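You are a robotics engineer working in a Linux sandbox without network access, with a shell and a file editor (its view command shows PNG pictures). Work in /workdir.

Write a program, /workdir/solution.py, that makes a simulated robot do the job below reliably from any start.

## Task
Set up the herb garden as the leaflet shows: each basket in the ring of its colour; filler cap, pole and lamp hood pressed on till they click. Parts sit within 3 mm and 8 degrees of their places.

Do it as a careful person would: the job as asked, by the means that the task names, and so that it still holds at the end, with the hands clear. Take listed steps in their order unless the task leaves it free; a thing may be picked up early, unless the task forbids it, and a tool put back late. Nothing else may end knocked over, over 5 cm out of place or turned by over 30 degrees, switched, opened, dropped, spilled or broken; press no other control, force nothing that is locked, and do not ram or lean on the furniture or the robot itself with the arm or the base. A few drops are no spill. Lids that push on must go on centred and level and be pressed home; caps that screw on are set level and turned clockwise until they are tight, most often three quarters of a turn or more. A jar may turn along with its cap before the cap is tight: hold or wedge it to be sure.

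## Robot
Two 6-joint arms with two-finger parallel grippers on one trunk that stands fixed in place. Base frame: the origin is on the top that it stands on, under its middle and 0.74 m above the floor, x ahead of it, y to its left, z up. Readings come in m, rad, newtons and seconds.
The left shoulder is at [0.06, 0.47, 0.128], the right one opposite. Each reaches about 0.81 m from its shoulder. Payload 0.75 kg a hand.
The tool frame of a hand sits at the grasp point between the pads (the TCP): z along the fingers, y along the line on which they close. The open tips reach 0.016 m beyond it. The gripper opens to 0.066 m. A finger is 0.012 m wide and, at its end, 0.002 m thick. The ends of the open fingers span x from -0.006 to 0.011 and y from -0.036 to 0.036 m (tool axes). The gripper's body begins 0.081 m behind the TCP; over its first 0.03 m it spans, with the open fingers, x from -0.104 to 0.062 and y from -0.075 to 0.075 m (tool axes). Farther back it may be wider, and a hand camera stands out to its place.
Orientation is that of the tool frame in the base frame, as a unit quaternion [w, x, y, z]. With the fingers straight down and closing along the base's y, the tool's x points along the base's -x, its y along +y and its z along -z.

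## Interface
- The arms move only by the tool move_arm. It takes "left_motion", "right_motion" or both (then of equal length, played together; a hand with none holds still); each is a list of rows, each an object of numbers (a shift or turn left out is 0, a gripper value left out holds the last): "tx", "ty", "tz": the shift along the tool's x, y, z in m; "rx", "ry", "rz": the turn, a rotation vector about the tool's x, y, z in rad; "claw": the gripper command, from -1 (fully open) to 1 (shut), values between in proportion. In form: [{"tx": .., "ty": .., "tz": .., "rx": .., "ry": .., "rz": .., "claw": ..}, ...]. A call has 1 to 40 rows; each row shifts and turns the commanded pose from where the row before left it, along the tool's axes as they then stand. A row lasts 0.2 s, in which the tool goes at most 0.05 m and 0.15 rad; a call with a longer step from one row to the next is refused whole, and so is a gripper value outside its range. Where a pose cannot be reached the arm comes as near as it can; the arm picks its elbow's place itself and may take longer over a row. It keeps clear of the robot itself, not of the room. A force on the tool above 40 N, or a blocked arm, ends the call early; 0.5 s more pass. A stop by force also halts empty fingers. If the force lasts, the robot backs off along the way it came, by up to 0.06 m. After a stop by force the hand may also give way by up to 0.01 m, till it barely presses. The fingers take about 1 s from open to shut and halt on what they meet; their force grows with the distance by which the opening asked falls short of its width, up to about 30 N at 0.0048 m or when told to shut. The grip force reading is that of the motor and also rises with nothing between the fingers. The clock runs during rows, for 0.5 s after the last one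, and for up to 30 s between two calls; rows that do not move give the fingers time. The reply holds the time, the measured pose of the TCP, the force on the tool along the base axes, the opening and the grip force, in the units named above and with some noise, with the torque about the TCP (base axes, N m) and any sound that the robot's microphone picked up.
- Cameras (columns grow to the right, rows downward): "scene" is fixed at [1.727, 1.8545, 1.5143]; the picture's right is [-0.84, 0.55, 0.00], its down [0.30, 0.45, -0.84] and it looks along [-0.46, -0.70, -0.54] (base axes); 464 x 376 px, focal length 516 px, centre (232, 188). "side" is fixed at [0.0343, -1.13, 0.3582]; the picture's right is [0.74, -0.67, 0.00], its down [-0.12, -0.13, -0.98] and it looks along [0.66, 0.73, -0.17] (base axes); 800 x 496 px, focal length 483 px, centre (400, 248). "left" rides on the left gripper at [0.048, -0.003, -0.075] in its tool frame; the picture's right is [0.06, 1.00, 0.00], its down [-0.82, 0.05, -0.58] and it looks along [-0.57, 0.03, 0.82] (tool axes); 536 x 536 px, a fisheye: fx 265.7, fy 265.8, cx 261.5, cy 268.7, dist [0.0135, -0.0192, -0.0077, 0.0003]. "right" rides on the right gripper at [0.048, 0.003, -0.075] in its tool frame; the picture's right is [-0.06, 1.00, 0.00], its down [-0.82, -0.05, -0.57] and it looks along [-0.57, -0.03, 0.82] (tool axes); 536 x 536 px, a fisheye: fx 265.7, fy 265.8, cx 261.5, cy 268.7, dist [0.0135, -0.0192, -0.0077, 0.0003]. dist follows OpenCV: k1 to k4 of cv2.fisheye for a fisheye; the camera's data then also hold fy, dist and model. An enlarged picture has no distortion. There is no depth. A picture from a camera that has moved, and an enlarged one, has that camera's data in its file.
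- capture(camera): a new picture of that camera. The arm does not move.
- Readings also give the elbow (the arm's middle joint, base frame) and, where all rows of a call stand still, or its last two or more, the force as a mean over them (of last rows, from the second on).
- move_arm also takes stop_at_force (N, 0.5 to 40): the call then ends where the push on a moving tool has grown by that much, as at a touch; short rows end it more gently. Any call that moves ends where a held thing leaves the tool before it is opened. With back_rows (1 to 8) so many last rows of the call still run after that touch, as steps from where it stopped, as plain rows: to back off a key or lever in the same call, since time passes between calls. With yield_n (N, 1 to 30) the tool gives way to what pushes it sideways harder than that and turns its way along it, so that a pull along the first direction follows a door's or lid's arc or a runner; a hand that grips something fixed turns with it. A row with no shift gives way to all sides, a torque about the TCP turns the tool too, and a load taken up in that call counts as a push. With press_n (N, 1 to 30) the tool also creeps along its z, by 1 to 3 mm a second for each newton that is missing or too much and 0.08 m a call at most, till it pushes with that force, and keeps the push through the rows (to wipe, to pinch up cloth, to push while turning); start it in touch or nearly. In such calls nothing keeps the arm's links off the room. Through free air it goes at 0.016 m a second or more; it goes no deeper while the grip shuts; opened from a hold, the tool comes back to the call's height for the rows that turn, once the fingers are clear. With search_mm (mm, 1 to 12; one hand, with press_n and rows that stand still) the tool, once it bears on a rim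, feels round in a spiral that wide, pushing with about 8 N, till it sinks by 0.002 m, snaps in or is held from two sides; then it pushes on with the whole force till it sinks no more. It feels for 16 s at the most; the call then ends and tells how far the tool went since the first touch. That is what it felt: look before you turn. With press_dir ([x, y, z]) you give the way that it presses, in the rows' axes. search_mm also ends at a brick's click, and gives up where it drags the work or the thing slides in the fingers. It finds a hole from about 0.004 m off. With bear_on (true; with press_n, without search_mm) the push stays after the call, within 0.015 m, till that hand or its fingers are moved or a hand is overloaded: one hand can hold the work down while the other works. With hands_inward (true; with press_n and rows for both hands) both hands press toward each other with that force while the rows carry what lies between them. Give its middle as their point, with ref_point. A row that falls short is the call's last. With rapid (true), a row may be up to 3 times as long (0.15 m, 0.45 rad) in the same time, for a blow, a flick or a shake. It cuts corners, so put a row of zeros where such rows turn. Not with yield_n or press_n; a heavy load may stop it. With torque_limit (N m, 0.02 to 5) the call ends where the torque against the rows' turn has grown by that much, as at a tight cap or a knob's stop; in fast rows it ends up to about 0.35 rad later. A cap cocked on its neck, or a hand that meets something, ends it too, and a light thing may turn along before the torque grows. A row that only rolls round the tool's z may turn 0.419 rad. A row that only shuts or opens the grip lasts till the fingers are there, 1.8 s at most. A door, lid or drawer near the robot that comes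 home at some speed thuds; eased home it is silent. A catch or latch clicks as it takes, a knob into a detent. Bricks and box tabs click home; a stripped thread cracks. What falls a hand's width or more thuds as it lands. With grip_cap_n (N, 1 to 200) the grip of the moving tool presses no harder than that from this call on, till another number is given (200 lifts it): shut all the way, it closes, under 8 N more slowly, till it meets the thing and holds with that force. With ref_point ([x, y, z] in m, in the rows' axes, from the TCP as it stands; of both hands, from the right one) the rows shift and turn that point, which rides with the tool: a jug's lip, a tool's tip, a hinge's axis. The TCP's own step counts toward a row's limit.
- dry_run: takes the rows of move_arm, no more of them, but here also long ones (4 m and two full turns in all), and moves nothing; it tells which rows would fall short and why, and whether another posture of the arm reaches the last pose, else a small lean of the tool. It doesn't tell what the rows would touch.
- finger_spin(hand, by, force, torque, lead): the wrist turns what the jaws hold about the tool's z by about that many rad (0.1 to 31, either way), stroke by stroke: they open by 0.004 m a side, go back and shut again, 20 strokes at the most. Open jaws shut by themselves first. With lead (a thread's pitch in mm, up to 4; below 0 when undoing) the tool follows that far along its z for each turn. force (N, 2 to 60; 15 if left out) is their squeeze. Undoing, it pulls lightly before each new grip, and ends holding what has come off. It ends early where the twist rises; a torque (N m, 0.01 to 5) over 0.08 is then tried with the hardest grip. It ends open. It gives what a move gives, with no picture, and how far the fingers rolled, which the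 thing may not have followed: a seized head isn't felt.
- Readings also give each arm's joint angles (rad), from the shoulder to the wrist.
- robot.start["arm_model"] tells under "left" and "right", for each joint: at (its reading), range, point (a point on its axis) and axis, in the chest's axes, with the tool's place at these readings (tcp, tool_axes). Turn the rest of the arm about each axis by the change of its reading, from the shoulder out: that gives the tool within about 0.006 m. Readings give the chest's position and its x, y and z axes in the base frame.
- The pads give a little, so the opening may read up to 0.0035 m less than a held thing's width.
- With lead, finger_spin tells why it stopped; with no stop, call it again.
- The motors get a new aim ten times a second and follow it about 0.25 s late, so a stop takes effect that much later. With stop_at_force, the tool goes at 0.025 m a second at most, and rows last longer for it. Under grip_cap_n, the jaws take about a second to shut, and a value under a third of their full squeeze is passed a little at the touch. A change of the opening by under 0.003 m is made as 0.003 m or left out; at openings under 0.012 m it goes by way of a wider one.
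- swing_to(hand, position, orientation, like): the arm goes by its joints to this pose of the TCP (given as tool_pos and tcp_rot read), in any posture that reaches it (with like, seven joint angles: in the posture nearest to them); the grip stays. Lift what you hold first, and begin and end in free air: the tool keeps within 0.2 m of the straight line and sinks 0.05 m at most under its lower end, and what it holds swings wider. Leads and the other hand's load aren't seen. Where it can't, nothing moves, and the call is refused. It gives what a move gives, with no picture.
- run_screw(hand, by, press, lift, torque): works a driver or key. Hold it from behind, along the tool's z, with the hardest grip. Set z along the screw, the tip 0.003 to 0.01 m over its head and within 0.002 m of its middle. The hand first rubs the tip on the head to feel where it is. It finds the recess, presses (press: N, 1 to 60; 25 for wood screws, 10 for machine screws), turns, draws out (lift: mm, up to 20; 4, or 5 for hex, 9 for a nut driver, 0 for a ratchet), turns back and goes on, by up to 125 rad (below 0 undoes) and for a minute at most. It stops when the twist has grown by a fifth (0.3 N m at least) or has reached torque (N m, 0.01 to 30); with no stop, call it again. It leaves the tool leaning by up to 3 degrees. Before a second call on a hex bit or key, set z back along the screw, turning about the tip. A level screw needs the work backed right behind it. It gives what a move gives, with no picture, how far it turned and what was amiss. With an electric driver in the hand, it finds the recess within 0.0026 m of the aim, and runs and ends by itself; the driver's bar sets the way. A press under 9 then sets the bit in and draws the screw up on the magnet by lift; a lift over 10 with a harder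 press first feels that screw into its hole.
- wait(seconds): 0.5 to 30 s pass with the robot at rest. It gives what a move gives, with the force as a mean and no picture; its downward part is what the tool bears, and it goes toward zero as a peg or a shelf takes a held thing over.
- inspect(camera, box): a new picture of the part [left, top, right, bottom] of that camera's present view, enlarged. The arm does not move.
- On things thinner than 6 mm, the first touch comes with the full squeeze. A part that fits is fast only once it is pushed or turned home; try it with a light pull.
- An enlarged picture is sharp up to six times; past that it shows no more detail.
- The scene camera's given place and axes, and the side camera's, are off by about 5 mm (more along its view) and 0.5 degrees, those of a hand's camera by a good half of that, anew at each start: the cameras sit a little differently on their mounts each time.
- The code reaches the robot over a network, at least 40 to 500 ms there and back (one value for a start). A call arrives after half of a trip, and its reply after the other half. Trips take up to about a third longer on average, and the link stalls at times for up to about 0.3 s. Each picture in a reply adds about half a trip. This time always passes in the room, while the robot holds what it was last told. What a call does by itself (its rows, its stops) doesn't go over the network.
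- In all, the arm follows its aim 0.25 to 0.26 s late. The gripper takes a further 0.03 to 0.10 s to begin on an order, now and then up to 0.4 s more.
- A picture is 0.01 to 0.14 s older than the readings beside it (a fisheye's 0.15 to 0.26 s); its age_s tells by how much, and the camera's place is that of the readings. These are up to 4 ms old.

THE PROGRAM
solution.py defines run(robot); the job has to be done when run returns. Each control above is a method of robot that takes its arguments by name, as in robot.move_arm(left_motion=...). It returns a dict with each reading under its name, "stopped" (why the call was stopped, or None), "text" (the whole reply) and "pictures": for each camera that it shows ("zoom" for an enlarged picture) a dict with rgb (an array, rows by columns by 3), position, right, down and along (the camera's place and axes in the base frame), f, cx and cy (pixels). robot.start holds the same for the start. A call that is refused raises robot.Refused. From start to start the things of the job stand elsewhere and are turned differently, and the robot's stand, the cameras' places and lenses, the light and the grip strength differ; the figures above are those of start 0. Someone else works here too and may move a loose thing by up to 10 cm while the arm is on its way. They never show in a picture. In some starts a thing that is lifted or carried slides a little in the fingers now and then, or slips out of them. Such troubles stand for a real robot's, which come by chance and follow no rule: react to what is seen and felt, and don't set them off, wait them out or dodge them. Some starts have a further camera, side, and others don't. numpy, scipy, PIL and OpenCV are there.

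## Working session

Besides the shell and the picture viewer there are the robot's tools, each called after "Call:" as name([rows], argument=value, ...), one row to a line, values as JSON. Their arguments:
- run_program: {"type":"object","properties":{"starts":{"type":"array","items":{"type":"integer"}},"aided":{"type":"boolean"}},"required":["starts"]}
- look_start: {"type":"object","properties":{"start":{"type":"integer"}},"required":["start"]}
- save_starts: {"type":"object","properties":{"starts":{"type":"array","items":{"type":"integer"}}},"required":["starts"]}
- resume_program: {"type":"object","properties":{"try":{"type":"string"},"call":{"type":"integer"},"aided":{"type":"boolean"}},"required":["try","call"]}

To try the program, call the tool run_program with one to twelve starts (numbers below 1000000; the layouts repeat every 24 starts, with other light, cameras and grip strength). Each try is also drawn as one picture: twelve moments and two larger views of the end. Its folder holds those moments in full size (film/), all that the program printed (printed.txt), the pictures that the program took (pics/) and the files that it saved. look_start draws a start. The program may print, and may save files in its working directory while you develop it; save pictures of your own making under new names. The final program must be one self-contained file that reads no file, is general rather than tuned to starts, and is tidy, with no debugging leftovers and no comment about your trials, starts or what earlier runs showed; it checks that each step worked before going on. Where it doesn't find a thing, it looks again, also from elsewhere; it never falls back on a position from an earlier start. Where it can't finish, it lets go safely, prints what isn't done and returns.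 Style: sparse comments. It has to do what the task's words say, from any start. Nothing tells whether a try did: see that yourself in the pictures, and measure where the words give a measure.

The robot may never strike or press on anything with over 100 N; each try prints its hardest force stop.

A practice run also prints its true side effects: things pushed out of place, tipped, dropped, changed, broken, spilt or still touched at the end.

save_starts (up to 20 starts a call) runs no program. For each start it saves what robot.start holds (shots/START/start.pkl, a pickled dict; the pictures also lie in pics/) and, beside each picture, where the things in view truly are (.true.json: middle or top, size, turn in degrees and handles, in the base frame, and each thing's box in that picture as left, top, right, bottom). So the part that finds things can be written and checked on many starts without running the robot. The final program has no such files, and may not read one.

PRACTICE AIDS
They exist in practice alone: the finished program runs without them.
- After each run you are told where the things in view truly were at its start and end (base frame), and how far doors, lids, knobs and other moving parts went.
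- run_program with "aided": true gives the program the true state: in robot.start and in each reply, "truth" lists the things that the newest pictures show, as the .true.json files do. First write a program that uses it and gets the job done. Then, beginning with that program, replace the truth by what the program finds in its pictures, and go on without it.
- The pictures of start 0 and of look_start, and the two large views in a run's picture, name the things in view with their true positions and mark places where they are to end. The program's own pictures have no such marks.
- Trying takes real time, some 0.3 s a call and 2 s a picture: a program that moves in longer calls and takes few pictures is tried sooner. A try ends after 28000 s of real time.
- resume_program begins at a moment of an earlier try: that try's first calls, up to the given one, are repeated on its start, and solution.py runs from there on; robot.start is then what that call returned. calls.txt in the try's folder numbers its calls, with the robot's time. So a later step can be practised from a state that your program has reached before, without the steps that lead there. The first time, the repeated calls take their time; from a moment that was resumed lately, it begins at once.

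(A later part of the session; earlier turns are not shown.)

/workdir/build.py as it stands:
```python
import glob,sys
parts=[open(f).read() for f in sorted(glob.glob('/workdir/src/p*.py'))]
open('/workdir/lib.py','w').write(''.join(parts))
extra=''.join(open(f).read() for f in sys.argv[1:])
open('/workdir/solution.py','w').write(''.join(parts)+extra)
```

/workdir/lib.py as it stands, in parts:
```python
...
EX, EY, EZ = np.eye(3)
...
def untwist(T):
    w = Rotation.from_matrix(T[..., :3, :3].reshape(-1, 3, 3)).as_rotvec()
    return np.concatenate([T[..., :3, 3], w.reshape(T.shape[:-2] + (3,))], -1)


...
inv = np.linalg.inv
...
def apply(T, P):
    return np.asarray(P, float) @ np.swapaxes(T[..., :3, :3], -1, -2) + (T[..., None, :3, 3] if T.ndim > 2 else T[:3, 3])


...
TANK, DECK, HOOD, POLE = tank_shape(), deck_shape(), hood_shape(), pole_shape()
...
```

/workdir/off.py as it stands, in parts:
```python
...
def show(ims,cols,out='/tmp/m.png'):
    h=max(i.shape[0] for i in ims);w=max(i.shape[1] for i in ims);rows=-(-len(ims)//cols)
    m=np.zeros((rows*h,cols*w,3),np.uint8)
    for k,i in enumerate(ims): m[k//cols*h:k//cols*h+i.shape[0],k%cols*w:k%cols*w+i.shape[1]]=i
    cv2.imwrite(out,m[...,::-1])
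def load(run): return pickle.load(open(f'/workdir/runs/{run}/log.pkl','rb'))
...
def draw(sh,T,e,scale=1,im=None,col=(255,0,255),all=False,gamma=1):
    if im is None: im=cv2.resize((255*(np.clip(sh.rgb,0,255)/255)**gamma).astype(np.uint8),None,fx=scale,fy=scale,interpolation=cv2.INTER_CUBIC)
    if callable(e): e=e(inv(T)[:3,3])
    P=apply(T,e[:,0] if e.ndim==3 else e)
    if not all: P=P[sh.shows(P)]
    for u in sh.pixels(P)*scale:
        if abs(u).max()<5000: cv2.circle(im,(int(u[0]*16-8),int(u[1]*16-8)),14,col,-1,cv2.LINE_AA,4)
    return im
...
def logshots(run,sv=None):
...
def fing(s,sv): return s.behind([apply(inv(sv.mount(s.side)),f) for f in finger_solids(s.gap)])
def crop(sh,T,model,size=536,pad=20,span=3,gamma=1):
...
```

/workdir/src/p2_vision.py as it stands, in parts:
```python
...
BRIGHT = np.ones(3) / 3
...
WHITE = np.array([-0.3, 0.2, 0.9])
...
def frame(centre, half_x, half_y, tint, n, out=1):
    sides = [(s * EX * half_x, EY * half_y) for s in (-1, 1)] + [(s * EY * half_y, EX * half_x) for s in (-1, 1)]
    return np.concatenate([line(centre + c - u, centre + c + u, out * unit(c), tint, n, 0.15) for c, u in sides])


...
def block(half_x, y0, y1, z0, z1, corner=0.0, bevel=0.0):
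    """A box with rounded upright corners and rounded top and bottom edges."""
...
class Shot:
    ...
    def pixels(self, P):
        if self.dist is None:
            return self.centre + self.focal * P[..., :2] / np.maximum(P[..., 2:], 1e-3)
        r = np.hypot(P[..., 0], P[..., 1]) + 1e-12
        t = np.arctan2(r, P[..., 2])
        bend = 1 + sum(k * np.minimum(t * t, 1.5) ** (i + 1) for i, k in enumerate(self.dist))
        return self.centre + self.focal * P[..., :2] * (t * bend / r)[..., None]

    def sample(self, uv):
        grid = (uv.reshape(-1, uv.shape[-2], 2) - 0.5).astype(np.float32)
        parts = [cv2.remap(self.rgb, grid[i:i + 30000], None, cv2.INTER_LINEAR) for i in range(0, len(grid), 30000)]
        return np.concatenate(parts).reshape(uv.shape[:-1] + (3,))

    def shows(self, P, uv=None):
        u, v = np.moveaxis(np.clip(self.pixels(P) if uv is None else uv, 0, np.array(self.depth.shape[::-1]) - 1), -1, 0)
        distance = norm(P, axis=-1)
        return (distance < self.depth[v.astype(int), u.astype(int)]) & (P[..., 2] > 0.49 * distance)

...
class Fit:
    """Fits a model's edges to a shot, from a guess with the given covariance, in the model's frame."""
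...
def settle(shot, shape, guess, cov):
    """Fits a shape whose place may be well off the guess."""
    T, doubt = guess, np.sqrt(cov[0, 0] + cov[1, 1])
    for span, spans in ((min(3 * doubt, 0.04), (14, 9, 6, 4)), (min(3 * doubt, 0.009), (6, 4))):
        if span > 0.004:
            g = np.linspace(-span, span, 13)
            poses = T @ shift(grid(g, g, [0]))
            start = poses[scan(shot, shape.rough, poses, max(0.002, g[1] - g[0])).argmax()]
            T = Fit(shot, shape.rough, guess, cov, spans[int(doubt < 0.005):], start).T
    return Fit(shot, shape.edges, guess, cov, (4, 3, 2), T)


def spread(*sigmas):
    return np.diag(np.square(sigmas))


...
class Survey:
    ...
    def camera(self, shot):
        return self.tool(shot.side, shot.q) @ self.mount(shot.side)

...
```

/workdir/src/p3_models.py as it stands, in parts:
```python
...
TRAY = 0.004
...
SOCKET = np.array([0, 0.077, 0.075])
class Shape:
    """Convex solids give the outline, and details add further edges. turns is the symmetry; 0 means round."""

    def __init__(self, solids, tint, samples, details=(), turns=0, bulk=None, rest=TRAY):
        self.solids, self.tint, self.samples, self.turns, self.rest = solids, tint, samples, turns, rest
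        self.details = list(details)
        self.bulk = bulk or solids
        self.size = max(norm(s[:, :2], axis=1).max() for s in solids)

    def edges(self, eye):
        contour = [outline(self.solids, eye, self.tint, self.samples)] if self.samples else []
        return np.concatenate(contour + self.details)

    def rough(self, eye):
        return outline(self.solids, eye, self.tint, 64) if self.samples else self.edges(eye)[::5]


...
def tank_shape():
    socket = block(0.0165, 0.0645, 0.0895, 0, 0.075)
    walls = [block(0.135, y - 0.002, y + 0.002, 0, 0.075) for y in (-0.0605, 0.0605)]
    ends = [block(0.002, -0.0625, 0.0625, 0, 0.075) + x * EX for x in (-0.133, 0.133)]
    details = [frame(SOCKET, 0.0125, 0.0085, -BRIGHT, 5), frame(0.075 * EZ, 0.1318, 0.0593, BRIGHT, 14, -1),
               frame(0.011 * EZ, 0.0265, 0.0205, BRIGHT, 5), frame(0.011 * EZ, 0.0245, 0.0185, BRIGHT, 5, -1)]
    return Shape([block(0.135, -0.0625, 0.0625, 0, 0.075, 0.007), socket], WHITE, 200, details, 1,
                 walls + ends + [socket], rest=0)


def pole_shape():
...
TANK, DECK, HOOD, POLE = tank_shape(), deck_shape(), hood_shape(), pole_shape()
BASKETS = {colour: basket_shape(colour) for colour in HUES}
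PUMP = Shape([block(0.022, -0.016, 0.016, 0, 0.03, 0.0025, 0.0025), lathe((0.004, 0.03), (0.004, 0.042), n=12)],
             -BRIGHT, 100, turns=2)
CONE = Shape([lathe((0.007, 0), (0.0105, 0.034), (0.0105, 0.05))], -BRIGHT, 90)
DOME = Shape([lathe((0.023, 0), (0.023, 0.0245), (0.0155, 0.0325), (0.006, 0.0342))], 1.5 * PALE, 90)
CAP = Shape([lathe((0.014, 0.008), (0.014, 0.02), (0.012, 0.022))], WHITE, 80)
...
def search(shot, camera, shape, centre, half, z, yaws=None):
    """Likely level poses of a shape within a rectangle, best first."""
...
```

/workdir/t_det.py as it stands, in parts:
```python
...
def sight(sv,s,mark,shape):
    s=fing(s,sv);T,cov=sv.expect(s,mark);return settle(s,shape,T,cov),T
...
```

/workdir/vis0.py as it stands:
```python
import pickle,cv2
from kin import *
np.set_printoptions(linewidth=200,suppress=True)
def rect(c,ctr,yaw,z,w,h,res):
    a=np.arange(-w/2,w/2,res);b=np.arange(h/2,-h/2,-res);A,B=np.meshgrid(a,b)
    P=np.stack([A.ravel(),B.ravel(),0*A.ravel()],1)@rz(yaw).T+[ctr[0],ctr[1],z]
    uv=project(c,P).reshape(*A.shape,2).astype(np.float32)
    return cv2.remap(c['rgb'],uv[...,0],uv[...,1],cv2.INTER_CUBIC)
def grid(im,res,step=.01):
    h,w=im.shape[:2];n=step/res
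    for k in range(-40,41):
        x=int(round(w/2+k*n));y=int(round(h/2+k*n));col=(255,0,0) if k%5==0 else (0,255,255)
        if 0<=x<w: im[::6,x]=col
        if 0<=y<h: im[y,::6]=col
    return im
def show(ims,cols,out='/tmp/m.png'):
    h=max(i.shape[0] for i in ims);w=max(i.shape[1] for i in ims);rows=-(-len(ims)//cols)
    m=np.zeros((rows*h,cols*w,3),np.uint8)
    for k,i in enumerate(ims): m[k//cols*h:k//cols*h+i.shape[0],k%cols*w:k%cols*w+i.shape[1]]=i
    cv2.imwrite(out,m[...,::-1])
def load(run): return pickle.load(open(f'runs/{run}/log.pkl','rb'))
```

View /workdir/start0/pics/000_scene.png

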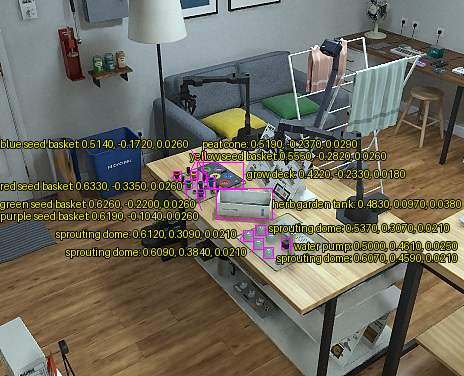

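View /tmp/m.png

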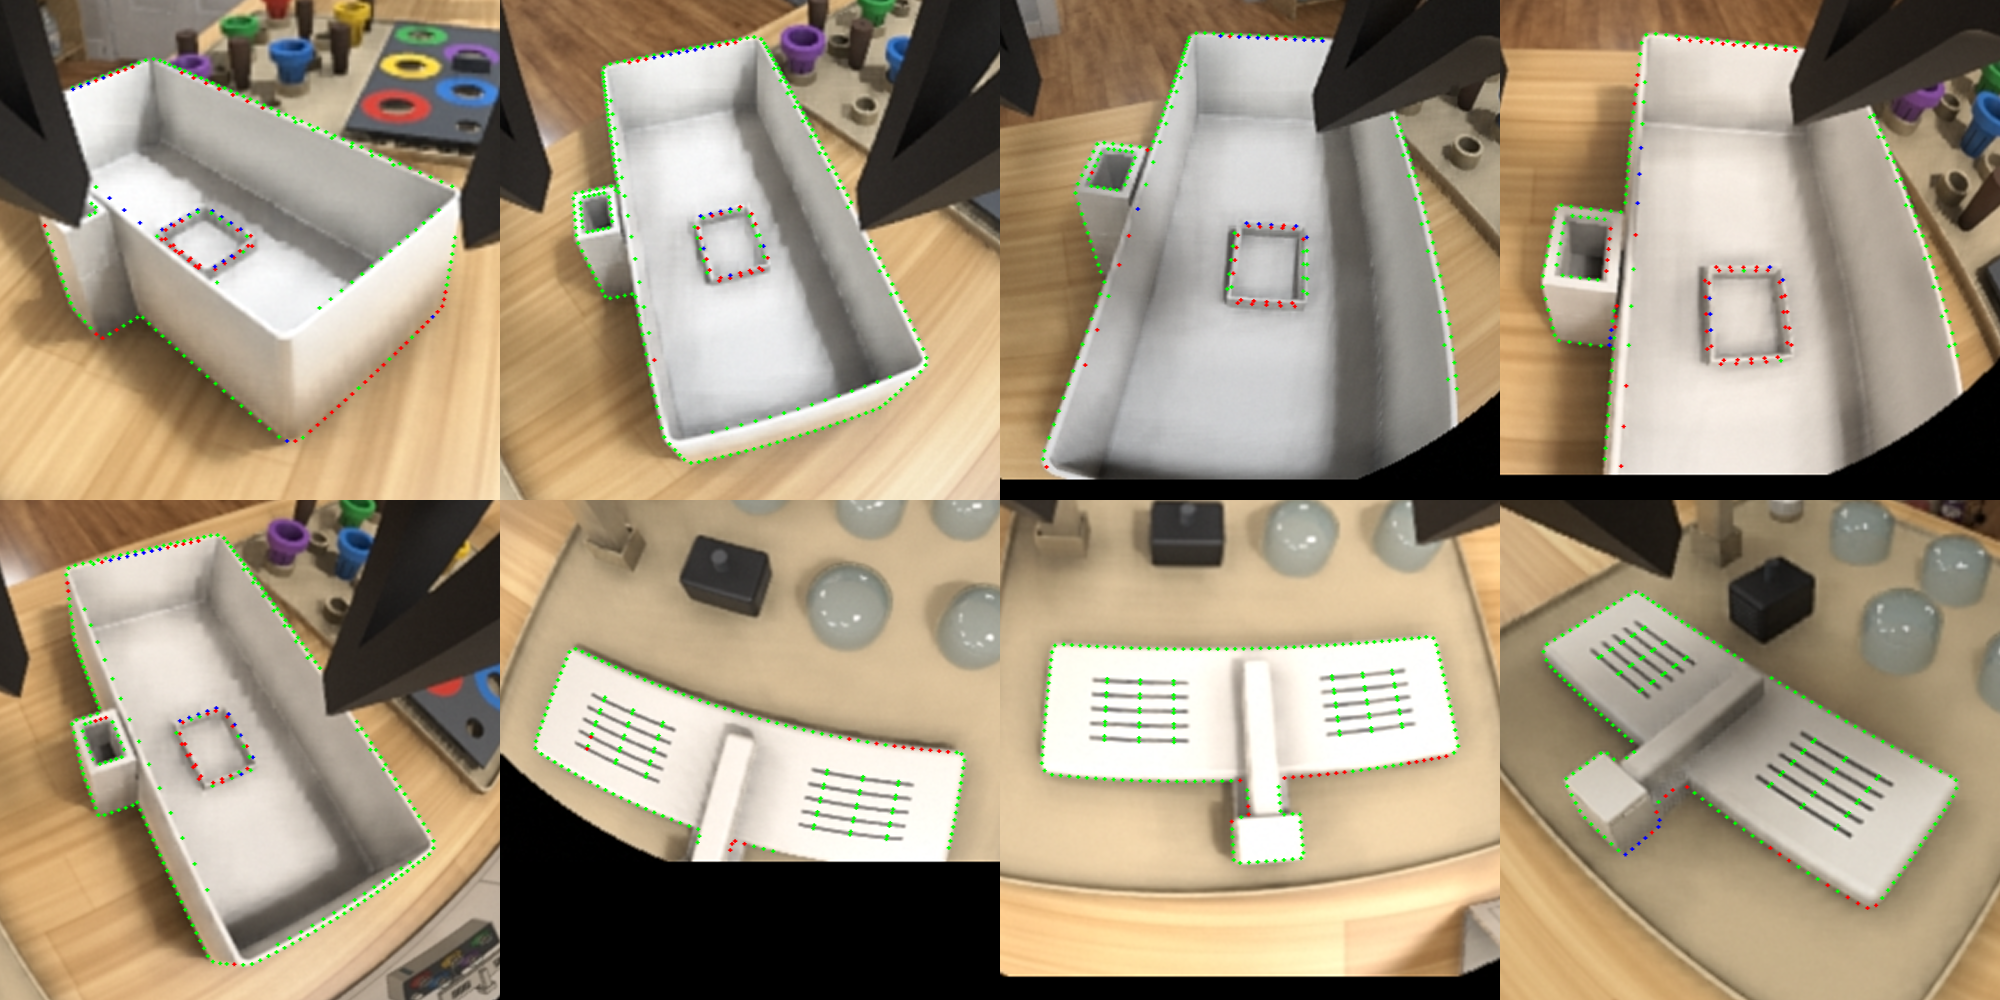

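```bash
cd /workdir && cat > /tmp/a.py <<'E'
import sys;sys.path.insert(0,'/workdir')
from t_det import *
ims=[]
for k,i,w in((6,9,2),(6,10,2),(6,11,2),(5,10,2),(7,4,2),(7,2,2)):
    sv=pickle.load(open(f'/tmp/sv{k}.pkl','rb'));sv,S=logshots(f'010_start{k}',sv);sh=(DECK,HOOD,TANK)[w]
    f,T=sight(sv,S[i],sv.found[w],sh)
    f2=Fit(fing(S[i],sv),sh.edges,f.T,spread(.02,.02,.02,.1,.1,.1),(8,8,6,5,4,3,2,2))
    print(k,i,f.support,f2.support,(untwist(inv(f.T)@f2.T)*1e3).round(1))
    ims.append(crop(fing(S[i],sv),f2.T,sh.edges,660))
show(ims,3)
E
python3 /tmp/a.py; cat m_tank.py
```

```text
6 9 0.6221198156682027 0.6465116279069767 [  1.9   0.6   0.4  -0.7 -13.2  16.6]
6 10 0.8556338028169014 0.8626760563380281 [ 0.2 -0.3 -0.  -6.1 -0.   0.5]
6 11 0.77 0.765 [ 0.3 -0.2 -0.1 -3.9 -1.  -1.1]
5 10 0.8231046931407943 0.8231046931407943 [ 0.  -0.1 -0.  -1.  -0.6  0.5]
7 4 0.5419847328244275 0.6007604562737643 [ 2.   8.2 -5.8 29.8 -2.7 -1.2]
7 2 0.45754716981132076 0.5833333333333334 [ 10.7  20.1  -7.1   0.8 -22.8 -27.4]
from eng import *
from vis0 import show,load
from m_deck import coarse
WH=np.array([-1.,0,1])
th=dict(a=.135,b=.0625,h=.075,a0=.135,b0=.0625,ai=.132,bi=.0595)
def tank(t,eye,inner=False):
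    e=[]
    for ax,L,W,L0,Li in((0,t['a'],.0625,t['a0'],t['ai']),(1,t['b'],.135,t['b0'],t['bi'])):
        for s in(-1,1):
            n=np.eye(3)[ax]*s; u=np.eye(3)[1-ax]*(W-.005); out=s*eye[ax]>(.135,.0625)[ax]
            c=n*L0 if out else n*L+[0,0,t['h']]
            l=line(c-u,c+u,n,WH,int(W*300),.02)
            if ax==1 and s==1: l=l[abs(np.linspace(-1,1,len(l)))>.3]
            e.append(l)
            if out and inner: c=n*Li+[0,0,t['h']]; e.append(line(c-u,c+u,-n,LUMA,int(W*300),.02))
    for sx in(-1,1):
        for sy in(-1,1):
            if (sx*eye[0]>.135)!=(sy*eye[1]>.0625):
                r=.008; c=np.array([sx*(.135-r),sy*(.0625-r),0]); d=(eye-c)*[1,1,0]; d/=np.linalg.norm(d); n=np.array([-d[1],d[0],0]); n*=np.sign(n@[sx,sy,0])
                e.append(line(c+n*r,c+n*r+[0,0,.075],n,WH,10,.15))
    return np.concatenate(e)
if __name__=='__main__':
  import calfit
  for run,D in(('008_start0',flat(.483,.097,0,np.radians(138))@pose(p=[0,-.0135,0])),('008_start1',flat(.502,.09,0,np.radians(147))@pose(p=[0,-.0135,0]))):
    L=load(run); C=[e for e in L if e['kind']=='cap' and e['h']=='left'][:16]
    S=[Shot(e['pic']) for e in C]; Ts=[inv(s.read)@D for s in S]
    masks=[cv2.dilate((cv2.GaussianBlur(s.rgb,(0,0),1.5).max(2)<62).astype(np.float32),np.ones((9,9))) for s in S]
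    Ts=[coarse(s,T,tank(th,inv(T)[:3,3]),d=6) for s,T in zip(S,Ts)]
    Ts,_=ba(S,Ts,tank,None,th,(20,14,10,6,3),masks=masks)
    Ts,t=ba(S,Ts,lambda t,e:tank(t,e,True),None,th,(4,3,2,2),['ai','bi'],masks=masks)
    fn=f'/tmp/cal_{run}_left.pkl'
    pickle.dump([(e['read'],s.read,D@inv(T)) for e,s,T in zip(C,S,Ts)],open(fn,'wb'))
    t_=1e-7
    calfit.run(fn,'left',np.array([.1]*6+[.003]*3+[.005]*3+[.001,.001,.001,t_,t_,.01]+[t_]*3))
    if run=='008_start0':
        from vis0 import rect,grid
        Z=[e for e in L if e['kind']=='zoom' and e['h']=='left'][:6]
        ims=[]
        for i,z,c,w in((3,.075,(0,.076),.05),(2,.075,(0,.076),.05),(3,.011,(0,.01),.1),(2,.011,(0,.01),.1),(9,.011,(0,.01),.1),(12,.011,(0,.01),.1),(9,.075,(0,.076),.05),(12,.075,(0,.076),.05)):
            T=inv(Ts[i]); c0=dict(Z[i]['pic'] if i<6 else C[i]['pic'],position=T[:3,3],right=T[:3,0],down=T[:3,1],along=T[:3,2])
            ims.append(grid(rect(c0,c,0,z,w,w,w/400),w/400))
        show(ims,4)
```

View /tmp/m.png

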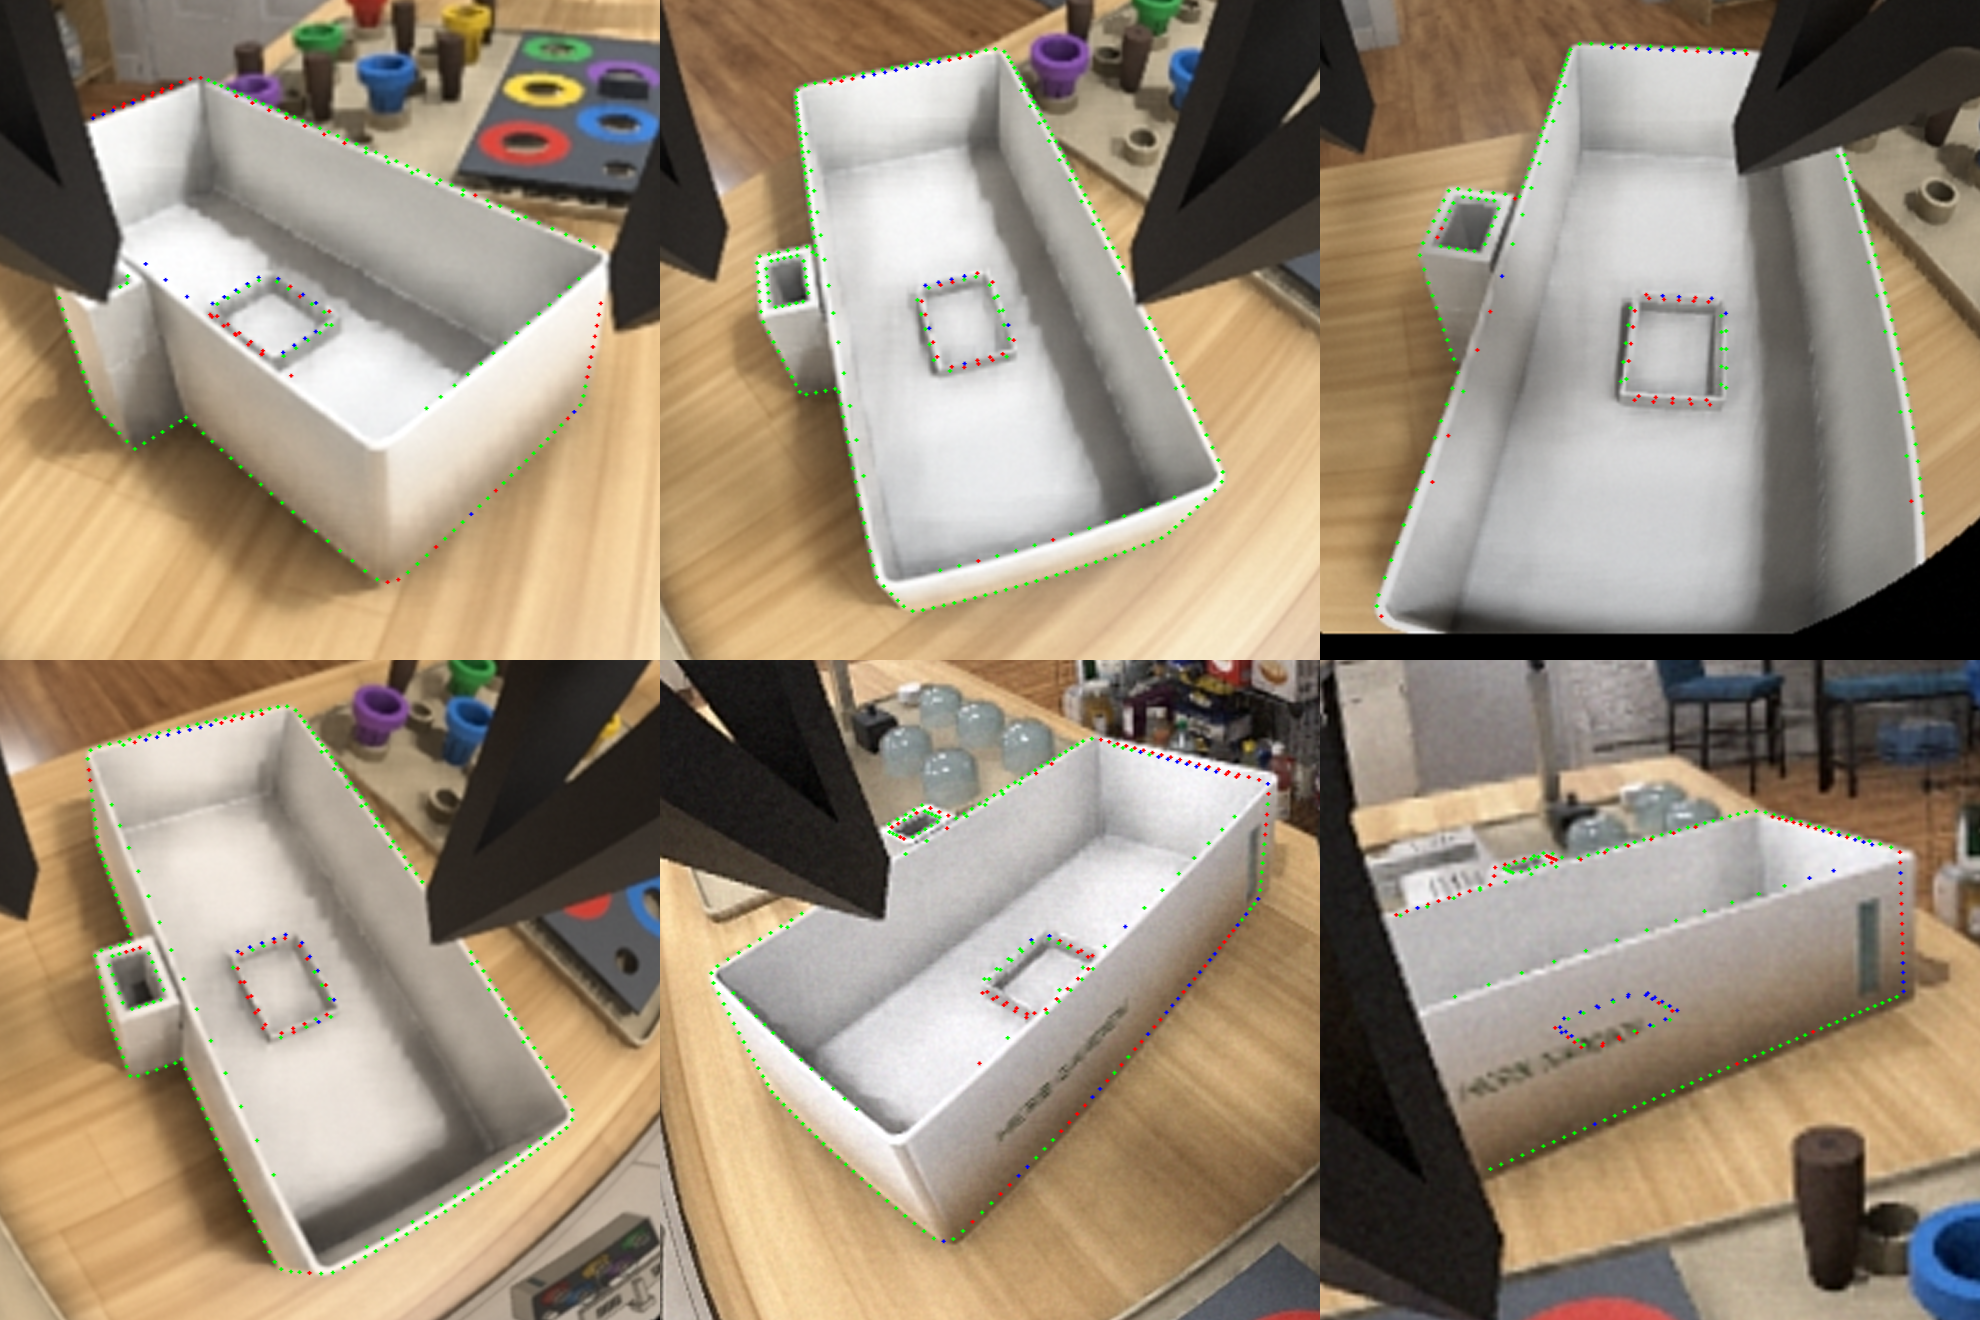

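```bash
cd /workdir && python3 - <<'E'
import re
p='src/p3_models.py';s=open(p).read()
s=s.replace('''    def __init__(self, solids, tint, samples, details=(), turns=0, bulk=None, rest=TRAY):
        self.solids, self.tint, self.samples, self.turns, self.rest = solids, tint, samples, turns, rest
        self.details = list(details)
''','''    def __init__(self, solids, tint, samples, details=(), turns=0, bulk=None, rest=TRAY, brinks=()):
        self.solids, self.tint, self.samples, self.turns, self.rest = solids, tint, samples, turns, rest
        self.details, self.brinks = list(details), brinks
''')
s=s.replace('''        return np.concatenate(contour + self.details)
''','''        near = [e[((eye - e[:, 0]) * e[:, 2]).sum(1) < 0] for e in self.brinks]
        return np.concatenate(contour + self.details + near)
''')
s=s.replace('''    details = [frame(SOCKET, 0.0125, 0.0085, -BRIGHT, 5), frame(0.075 * EZ, 0.1318, 0.0593, BRIGHT, 14, -1),
               frame(0.011 * EZ, 0.0265, 0.0205, BRIGHT, 5), frame(0.011 * EZ, 0.0245, 0.0185, BRIGHT, 5, -1)]
    return Shape([block(0.135, -0.0625, 0.0625, 0, 0.075, 0.007), socket], WHITE, 200, details, 1,
                 walls + ends + [socket], rest=0)
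''','''    return Shape([block(0.135, -0.0625, 0.0625, 0, 0.075, 0.007), socket], WHITE, 200,
                 [frame(SOCKET, 0.0125, 0.0085, -BRIGHT, 5)], 1, walls + ends + [socket], 0,
                 [frame(0.075 * EZ, 0.1318, 0.0593, BRIGHT, 14, -1)])
''')
s=s.replace('''"""Convex solids give the outline, and details add further edges. turns is the symmetry; 0 means round."""''','''"""Convex solids give the outline; details add edges, brinks those that show only where they hide a drop.
    turns is the symmetry; 0 means round."""''')
open(p,'w').write(s)
E
python3 build.py && time python3 t_det.py 0 2 3 4 5 6 7 8 | grep -v first; cat > /tmp/a.py <<'E'
import sys;sys.path.insert(0,'/workdir')
from t_det import *
ims=[]
for k,i,w in((3,10,2),(3,4,2),(5,4,2),(5,2,2),(7,4,2),(7,2,2)):
    sv=pickle.load(open(f'/tmp/sv{k}.pkl','rb'));sv,S=logshots(f'010_start{k}',sv);sh=(DECK,HOOD,TANK)[w]
    f,T=sight(sv,S[i],sv.found[w],sh)
    ims.append(crop(fing(S[i],sv),f.T,sh.edges,600))
show(ims,3)
E
python3 /tmp/a.py
```

```text
start 0 [1.   0.97 0.99 0.93]
   1.00/1.00/7.6 1.00/0.96/1.6 1.00/0.71/0.8 1.00/0.92/1.2 0.87/0.93/1.8 0.99/0.73/0.7
   0.84/0.92/1.2 0.93/0.69/0.6 0.84/0.43/0.4 0.66/0.86/31.4 0.51/0.95/2.6
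   tank [2.1 1.1] 0.3 deck [-0.2 -4.2]
start 2 [0.98 0.98 0.99 0.99]
   1.00/1.00/7.4 1.00/0.98/1.1 1.00/0.80/0.8 1.00/1.00/0.1 0.94/1.00/6.3 1.00/0.62/1.5
   0.69/0.87/1.4 1.00/0.67/0.6 0.59/0.46/1.1 0.73/0.94/11.3 0.62/0.80/0.2
   tank [ 7.9 -1.5] 0.2 deck [ 6.9 -0.4]
start 3 [0.94 0.96 0.98 0.99]
   1.00/1.00/4.7 1.00/0.99/0.9 1.00/0.87/0.6 1.00/0.95/0.2 0.69/0.97/6.8 0.99/0.79/5.9
   0.91/0.93/2.3 0.95/0.72/0.8 0.94/0.56/1.3 0.69/0.88/19.7 0.56/0.85/2.5
   tank [7.2 8.1] 0.8 deck [ 0.3 -0.8]
start 4 [0.97 0.96 0.98 0.96]
   1.00/1.00/10.8 1.00/0.98/1.7 1.00/0.88/0.4 1.00/0.98/0.9 0.76/0.84/4.6 0.99/0.71/4.8
   0.82/0.96/1.5 0.88/0.86/1.3 0.70/0.47/0.6 0.57/0.82/8.6 0.60/1.00/1.6
   tank [2.  0.4] -0.2 deck [-2.7 -3.9]
start 5 [1.   0.98 0.99 0.99]
   1.00/1.00/4.7 1.00/0.95/1.0 1.00/0.68/0.6 1.00/0.93/0.8 0.81/0.99/9.8 0.91/0.77/6.8
   0.96/0.89/1.4 0.86/0.65/1.8 0.92/0.38/1.7 0.53/0.86/29.9 0.62/0.79/1.0
   tank [-2.1  0.2] -0.1 deck [-2.7 -4.8]
start 6 [0.96 0.98 0.97 0.98]
   1.00/1.00/4.1 1.00/0.93/1.3 1.00/0.66/0.5 0.99/0.88/0.3 0.77/1.00/10.3 0.77/0.53/3.5
   0.75/0.77/1.1 0.98/0.61/0.4 0.85/0.40/2.2 0.63/0.86/18.1 0.38/1.00/1.3
   tank [7.3 4.5] 0.0 deck [ 1.2 -1.6]
start 7 [1.   1.   1.   0.99]
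   1.00/1.00/7.3 1.00/0.95/2.0 1.00/0.67/0.7 1.00/0.99/1.0 0.80/1.00/3.6 1.00/0.64/3.6
   0.87/0.87/1.2 0.91/0.72/0.5 0.95/0.42/1.2 0.65/0.94/14.4 0.57/0.71/0.4
   tank [1.  0.7] -0.4 deck [1.5 0.9]
start 8 [0.95 1.   0.99 0.99]
   1.00/1.00/11.0 1.00/0.96/2.3 1.00/0.85/1.1 0.99/0.73/0.9 0.88/1.00/1.2 0.78/0.56/0.8
   0.80/0.89/1.0 0.94/0.73/0.6 0.76/0.35/1.2 0.72/0.92/14.4 0.59/1.00/1.5
   tank [-2.9 -4.9] -1.1 deck [-6.3 -4.1]
real	0m37.650s
user	0m37.564s
sys	0m0.296s
```

View /tmp/m.png

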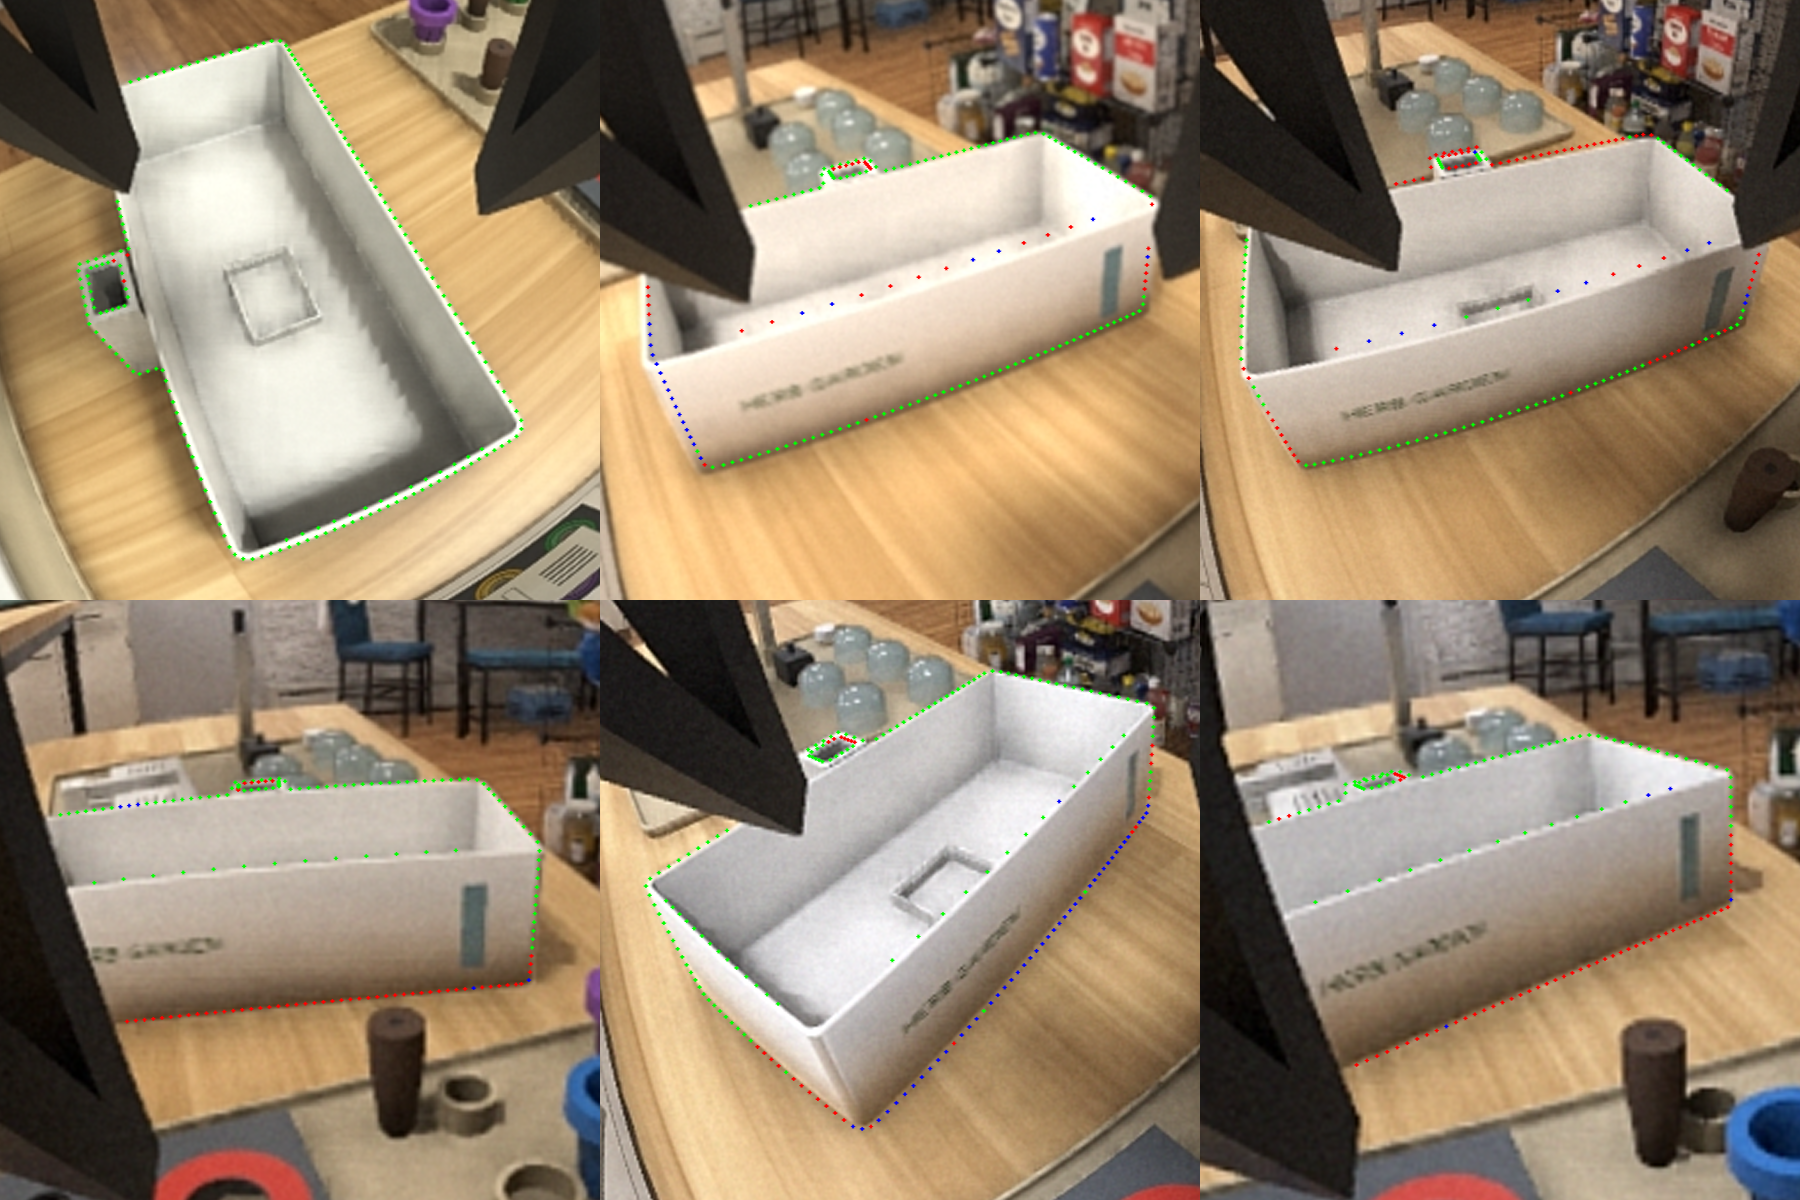

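```bash
cd /workdir && python3 - <<'E'
p='src/p3_models.py';s=open(p).read()
s=s.replace('''    return Shape([block(0.135, -0.0625, 0.0625, 0, 0.075, 0.007), socket], WHITE, 200,
                 [frame(SOCKET, 0.0125, 0.0085, -BRIGHT, 5)], 1, walls + ends + [socket], 0,
                 [frame(0.075 * EZ, 0.1318, 0.0593, BRIGHT, 14, -1)])
''','''    return Shape([block(0.135, -0.0625, 0.0625, 0, 0.075, 0.007), socket], WHITE, 220,
                 [frame(SOCKET, 0.0125, 0.0085, -BRIGHT, 4)], 1, walls + ends + [socket], 0,
                 [frame(0.075 * EZ, 0.1318, 0.0593, BRIGHT, 20, -1)], 0.025)
''')
s=s.replace("rest=TRAY, brinks=()):","rest=TRAY, brinks=(), shade=-1):")
s=s.replace("self.details, self.brinks = list(details), brinks","self.details, self.brinks, self.shade = list(details), brinks, shade")
s=s.replace('''        return np.concatenate(contour + self.details + near)
''','''        e = np.concatenate(contour + self.details + near)
        return e[e[:, 0, 2] > self.shade]
''')
s=s.replace('''    turns is the symmetry; 0 means round."""''','''    Edges lower than shade are too blurred to use. turns is the symmetry; 0 means round."""''')
open(p,'w').write(s)
p='src/p2_vision.py';s=open(p).read()
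s=s.replace('''    return Fit(shot, shape.edges, guess, cov, (4, 3, 2), T)''','''    return Fit(shot, shape.edges, guess, cov, (10, 7, 5, 4, 3, 2) if doubt > 0.005 else (4, 3, 2), T)''')
open(p,'w').write(s)
E
python3 build.py && time python3 t_det.py 0 2 3 4 5 6 7 8 | grep -v first
cat > t_small.py <<'E'
from t_det import *
def find(sv,s,shape,c,h,n):
    s=fing(s,sv);cam=sv.camera(s);out=[]
    for sc,T in search(s,cam,shape,np.array(c),h,shape.rest)[:n]:
        f=settle(s,shape,inv(cam)@T,spread(.003,.003,.002,.01,.01,.2))
        if f.support==0: continue
        P=apply(f.T,shape.solids[0].mean(0)+.6*(shape.solids[0]-shape.solids[0].mean(0)));P=P[s.shows(P)]
        col=np.median(s.sample(s.pixels(P)[None])[0],0) if len(P) else np.zeros(3)
        out.append((sc,f,cam@f.T,col))
    return out
if __name__=='__main__':
  ims=[]
  for k in map(int,sys.argv[2:]):
    sv=pickle.load(open(f'/tmp/sv{k}.pkl','rb'));sv,S=logshots(f'010_start{k}',sv);i=int(sys.argv[1]);s=S[i];im=None
    jobs=[(c,b,2) for c,b in BASKETS.items()]+[('cone',CONE,8)] if i<6 else [('dome',DOME,7),('pump',PUMP,2),('cap',CAP,3),('pole',POLE,2)]
    for name,shape,n in jobs:
        t0=time.time();r=find(sv,s,shape,(.58,-.23) if i<6 else (.57,.43),(.12,.2),n)
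        print(k,name,'%.1fs'%(time.time()-t0),*['%.2f/%.2f/%.2f(%d,%d,%d)'%(sc,f.support,f.share,*col) for sc,f,T,col in r])
        for sc,f,T,col in r:
            if f.support>.6: im=draw(s,f.T,shape.rough,1.2,im,(0,255,0) if f.support>.8 else (255,0,255))
    ims.append(im[::-1,::-1])
  show(ims,3)
E
python3 t_small.py 3 0 2 3 4 5 6
```

```text
start 0 [1.   0.97 0.99 0.93]
   1.00/1.00/6.2 1.00/0.96/1.7 1.00/0.71/0.7 1.00/0.92/1.1 0.87/0.93/1.7 0.99/0.73/0.7
   1.00/0.86/1.1 0.87/0.67/0.7 0.85/0.27/1.3 0.82/0.78/29.3 0.68/0.94/1.4
   tank [-1.1 -2.6] -0.1 deck [-0.1 -3. ]
start 2 [0.98 0.98 0.99 0.99]
   1.00/1.00/7.4 1.00/0.98/1.1 1.00/0.80/0.8 1.00/1.00/0.1 0.93/1.00/6.3 1.00/0.62/1.5
   0.96/0.83/1.4 0.99/0.65/0.6 0.97/0.40/1.2 0.97/0.91/11.0 0.90/0.80/0.3
   tank [ 7.9 -1.6] 0.2 deck [ 7.  -0.2]
start 3 [0.94 0.96 0.98 0.99]
   1.00/1.00/4.7 1.00/0.99/0.9 1.00/0.87/0.6 1.00/0.95/0.2 0.69/0.97/6.8 0.99/0.79/5.9
   0.96/0.89/2.7 0.96/0.71/1.0 0.89/0.45/0.7 0.86/0.81/27.5 0.94/0.85/1.2
   tank [2.1 0.8] -0.0 deck [0.3 0.3]
start 4 [0.97 0.96 0.98 0.96]
   1.00/1.00/10.8 1.00/0.98/1.7 1.00/0.88/0.4 1.00/0.98/0.9 0.76/0.84/4.6 0.99/0.71/4.8
   0.97/0.94/1.3 0.93/0.84/1.0 0.97/0.39/2.1 0.83/0.82/16.0 0.74/1.00/0.5
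   tank [-1.6 -2.2] -0.6 deck [-4.3 -0.8]
start 5 [1.   0.98 0.99 0.99]
   1.00/1.00/4.7 1.00/0.95/1.0 1.00/0.68/0.6 1.00/0.93/0.8 0.83/0.99/1.7 0.96/0.77/5.0
   0.97/0.84/1.6 0.85/0.62/1.4 0.89/0.26/1.2 0.92/0.81/31.4 0.85/0.82/0.7
   tank [-4.4 -2.6] -0.3 deck [-3.2 -2.7]
start 6 [0.96 0.98 0.97 0.98]
   1.00/1.00/4.1 1.00/0.93/1.3 1.00/0.66/0.5 0.99/0.88/0.3 0.92/1.00/5.5 0.99/0.53/0.1
   0.95/0.69/0.6 0.99/0.58/0.9 0.82/0.26/0.8 0.88/0.80/15.0 0.76/1.00/0.8
   tank [ 3.1 -2.2] -1.0 deck [ 1.8 -1.8]
start 7 [1.   1.   1.   0.99]
   1.00/1.00/7.3 1.00/0.95/2.0 1.00/0.67/0.7 1.00/0.99/1.0 0.80/1.00/3.5 1.00/0.64/3.5
   0.87/0.79/1.3 0.90/0.71/0.2 0.94/0.35/0.6 0.92/0.93/14.2 0.88/0.71/0.3
   tank [0.9 1.1] -0.4 deck [1.5 1.1]
start 8 [0.95 1.   0.99 0.99]
   1.00/1.00/11.0 1.00/0.96/2.3 1.00/0.85/1.1 0.99/0.73/0.9 0.88/1.00/1.2 0.79/0.56/0.8
   0.96/0.84/0.7 0.96/0.70/0.5 0.92/0.27/1.3 0.89/0.86/13.0 0.79/1.00/1.2
   tank [-3.9 -5.9] -1.3 deck [-6.2 -3.9]
0 green 0.2s 0.87/0.79/1.00(18,53,23) 0.64/0.84/1.00(106,81,11)
0 yellow 0.2s 1.00/0.89/1.00(107,81,11) 0.44/0.65/1.00(110,26,20)
0 red 0.2s 0.98/0.89/1.00(106,81,11) 0.89/0.83/1.00(109,27,21)
0 purple 0.2s 0.79/0.82/1.00(110,27,21) 0.61/0.94/1.00(12,40,77)
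0 blue 0.2s 1.00/0.92/1.00(12,41,78) 0.72/0.84/1.00(18,55,24)
0 cone 0.3s 0.98/0.98/1.00(49,38,31) 0.97/1.00/1.00(43,31,25) 0.87/0.74/1.00(44,33,26) 0.86/0.88/1.00(32,23,17) 0.79/0.78/1.00(55,42,33) 0.75/0.31/1.00(8,31,60) 0.73/0.51/1.00(65,53,46) 0.64/0.33/0.54(114,94,70)
2 green 0.2s 0.84/0.83/1.00(13,41,14) 0.51/0.77/1.00(96,68,5)
2 yellow 0.2s 1.00/0.90/1.00(96,68,5) 0.55/0.71/1.00(107,22,15)
2 red 0.2s 1.00/0.90/1.00(96,68,5) 0.90/0.97/1.00(107,22,15)
2 purple 0.2s 0.89/0.98/1.00(107,23,16) 0.78/0.79/1.00(66,34,80)
2 blue 0.2s 1.00/0.90/1.00(15,44,78) 0.89/0.83/1.00(67,34,80)
2 cone 0.3s 0.97/0.81/1.00(49,34,24) 0.91/0.94/1.00(32,21,14) 0.87/0.87/0.99(48,34,25) 0.79/0.53/0.83(70,53,42) 0.77/0.74/1.00(57,41,30) 0.72/0.76/0.99(48,35,27) 0.70/0.80/1.00(48,34,23) 0.68/0.32/1.00(11,37,66)
3 green 0.2s 0.83/0.84/1.00(17,47,19) 0.44/0.76/1.00(90,64,5)
3 yellow 0.2s 1.00/0.90/1.00(91,65,5) 0.57/0.39/0.51(217,171,113)
3 red 0.2s 1.00/0.90/1.00(89,64,5) 0.80/0.81/0.76(133,33,24)
3 purple 0.2s 0.82/0.82/1.00(78,43,94) 0.76/0.82/0.75(132,32,23)
3 blue 0.2s 1.00/0.84/1.00(10,32,60) 0.87/0.79/1.00(78,43,94)
3 cone 0.3s 0.88/0.81/1.00(55,40,30) 0.85/0.73/1.00(44,31,23) 0.83/0.80/1.00(62,47,34) 0.73/0.70/0.52(64,47,36) 0.71/0.79/1.00(61,47,34) 0.65/0.81/1.00(54,40,30) 0.64/0.39/1.00(7,22,44) 0.64/0.42/1.00(24,55,23)
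4 green 0.2s 0.80/0.84/1.00(17,54,21) 0.66/0.88/1.00(96,70,6)
4 yellow 0.2s 1.00/0.93/1.00(96,71,6) 0.52/0.33/1.00(181,78,67)
4 red 0.2s 1.00/0.93/1.00(96,71,6) 0.94/0.87/1.00(132,33,24)
4 purple 0.2s 0.89/0.88/1.00(134,33,24) 0.87/0.82/1.00(92,54,116)
4 blue 0.2s 0.88/0.94/0.73(29,76,133) 0.88/0.85/1.00(91,52,115)
4 cone 0.3s 0.98/0.82/1.00(64,49,38) 0.97/0.93/1.00(94,75,61) 0.92/0.93/1.00(64,49,37) 0.75/0.82/1.00(54,41,31) 0.71/0.70/0.51(54,40,29) 0.65/0.36/1.00(65,47,3) 0.63/0.33/1.00(126,31,23) 0.62/0.38/1.00(63,49,38)
5 green 0.2s 0.91/0.81/1.00(14,46,17) 0.77/0.92/1.00(110,80,9)
5 yellow 0.2s 1.00/1.00/1.00(110,80,9) 0.49/0.37/0.95(119,27,19)
5 red 0.2s 1.00/1.00/1.00(109,79,9) 0.92/0.81/1.00(129,30,21)
5 purple 0.2s 0.84/0.84/1.00(130,30,21) 0.63/0.83/1.00(131,30,22)
5 blue 0.2s 1.00/0.98/1.00(10,28,52) 0.87/0.84/1.00(14,45,16)
5 cone 0.3s 1.00/0.83/1.00(55,40,30) 1.00/1.00/1.00(46,33,24) 0.93/0.96/1.00(68,49,37) 0.83/0.78/0.99(56,41,30) 0.82/0.80/1.00(68,50,38) 0.73/0.41/1.00(65,46,2) 0.69/0.88/1.00(68,49,37) 0.68/0.34/1.00(5,18,36)
6 green 0.2s 0.93/0.82/1.00(15,53,22) 0.91/0.98/1.00(105,84,11)
6 yellow 0.2s 1.00/1.00/1.00(105,83,11) 0.52/0.82/1.00(127,34,28)
6 red 0.2s 1.00/1.00/1.00(105,83,11) 0.97/0.83/1.00(128,34,28)
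6 purple 0.2s 0.92/0.85/1.00(129,34,28) 0.86/0.79/1.00(77,46,112)
6 blue 0.2s 1.00/0.83/1.00(14,48,91) 0.90/0.43/1.00(74,46,109)
6 cone 0.3s 1.00/0.93/1.00(56,46,39) 1.00/1.00/1.00(46,38,31) 0.94/1.00/1.00(63,54,45) 0.93/0.88/1.00(83,70,61) 0.87/0.92/1.00(33,26,21) 0.79/0.41/1.00(58,45,4) 0.74/0.40/1.00(57,54,44) 0.73/0.46/1.00(10,37,72)
real	0m38.799s
user	0m38.555s
sys	0m0.310s
```

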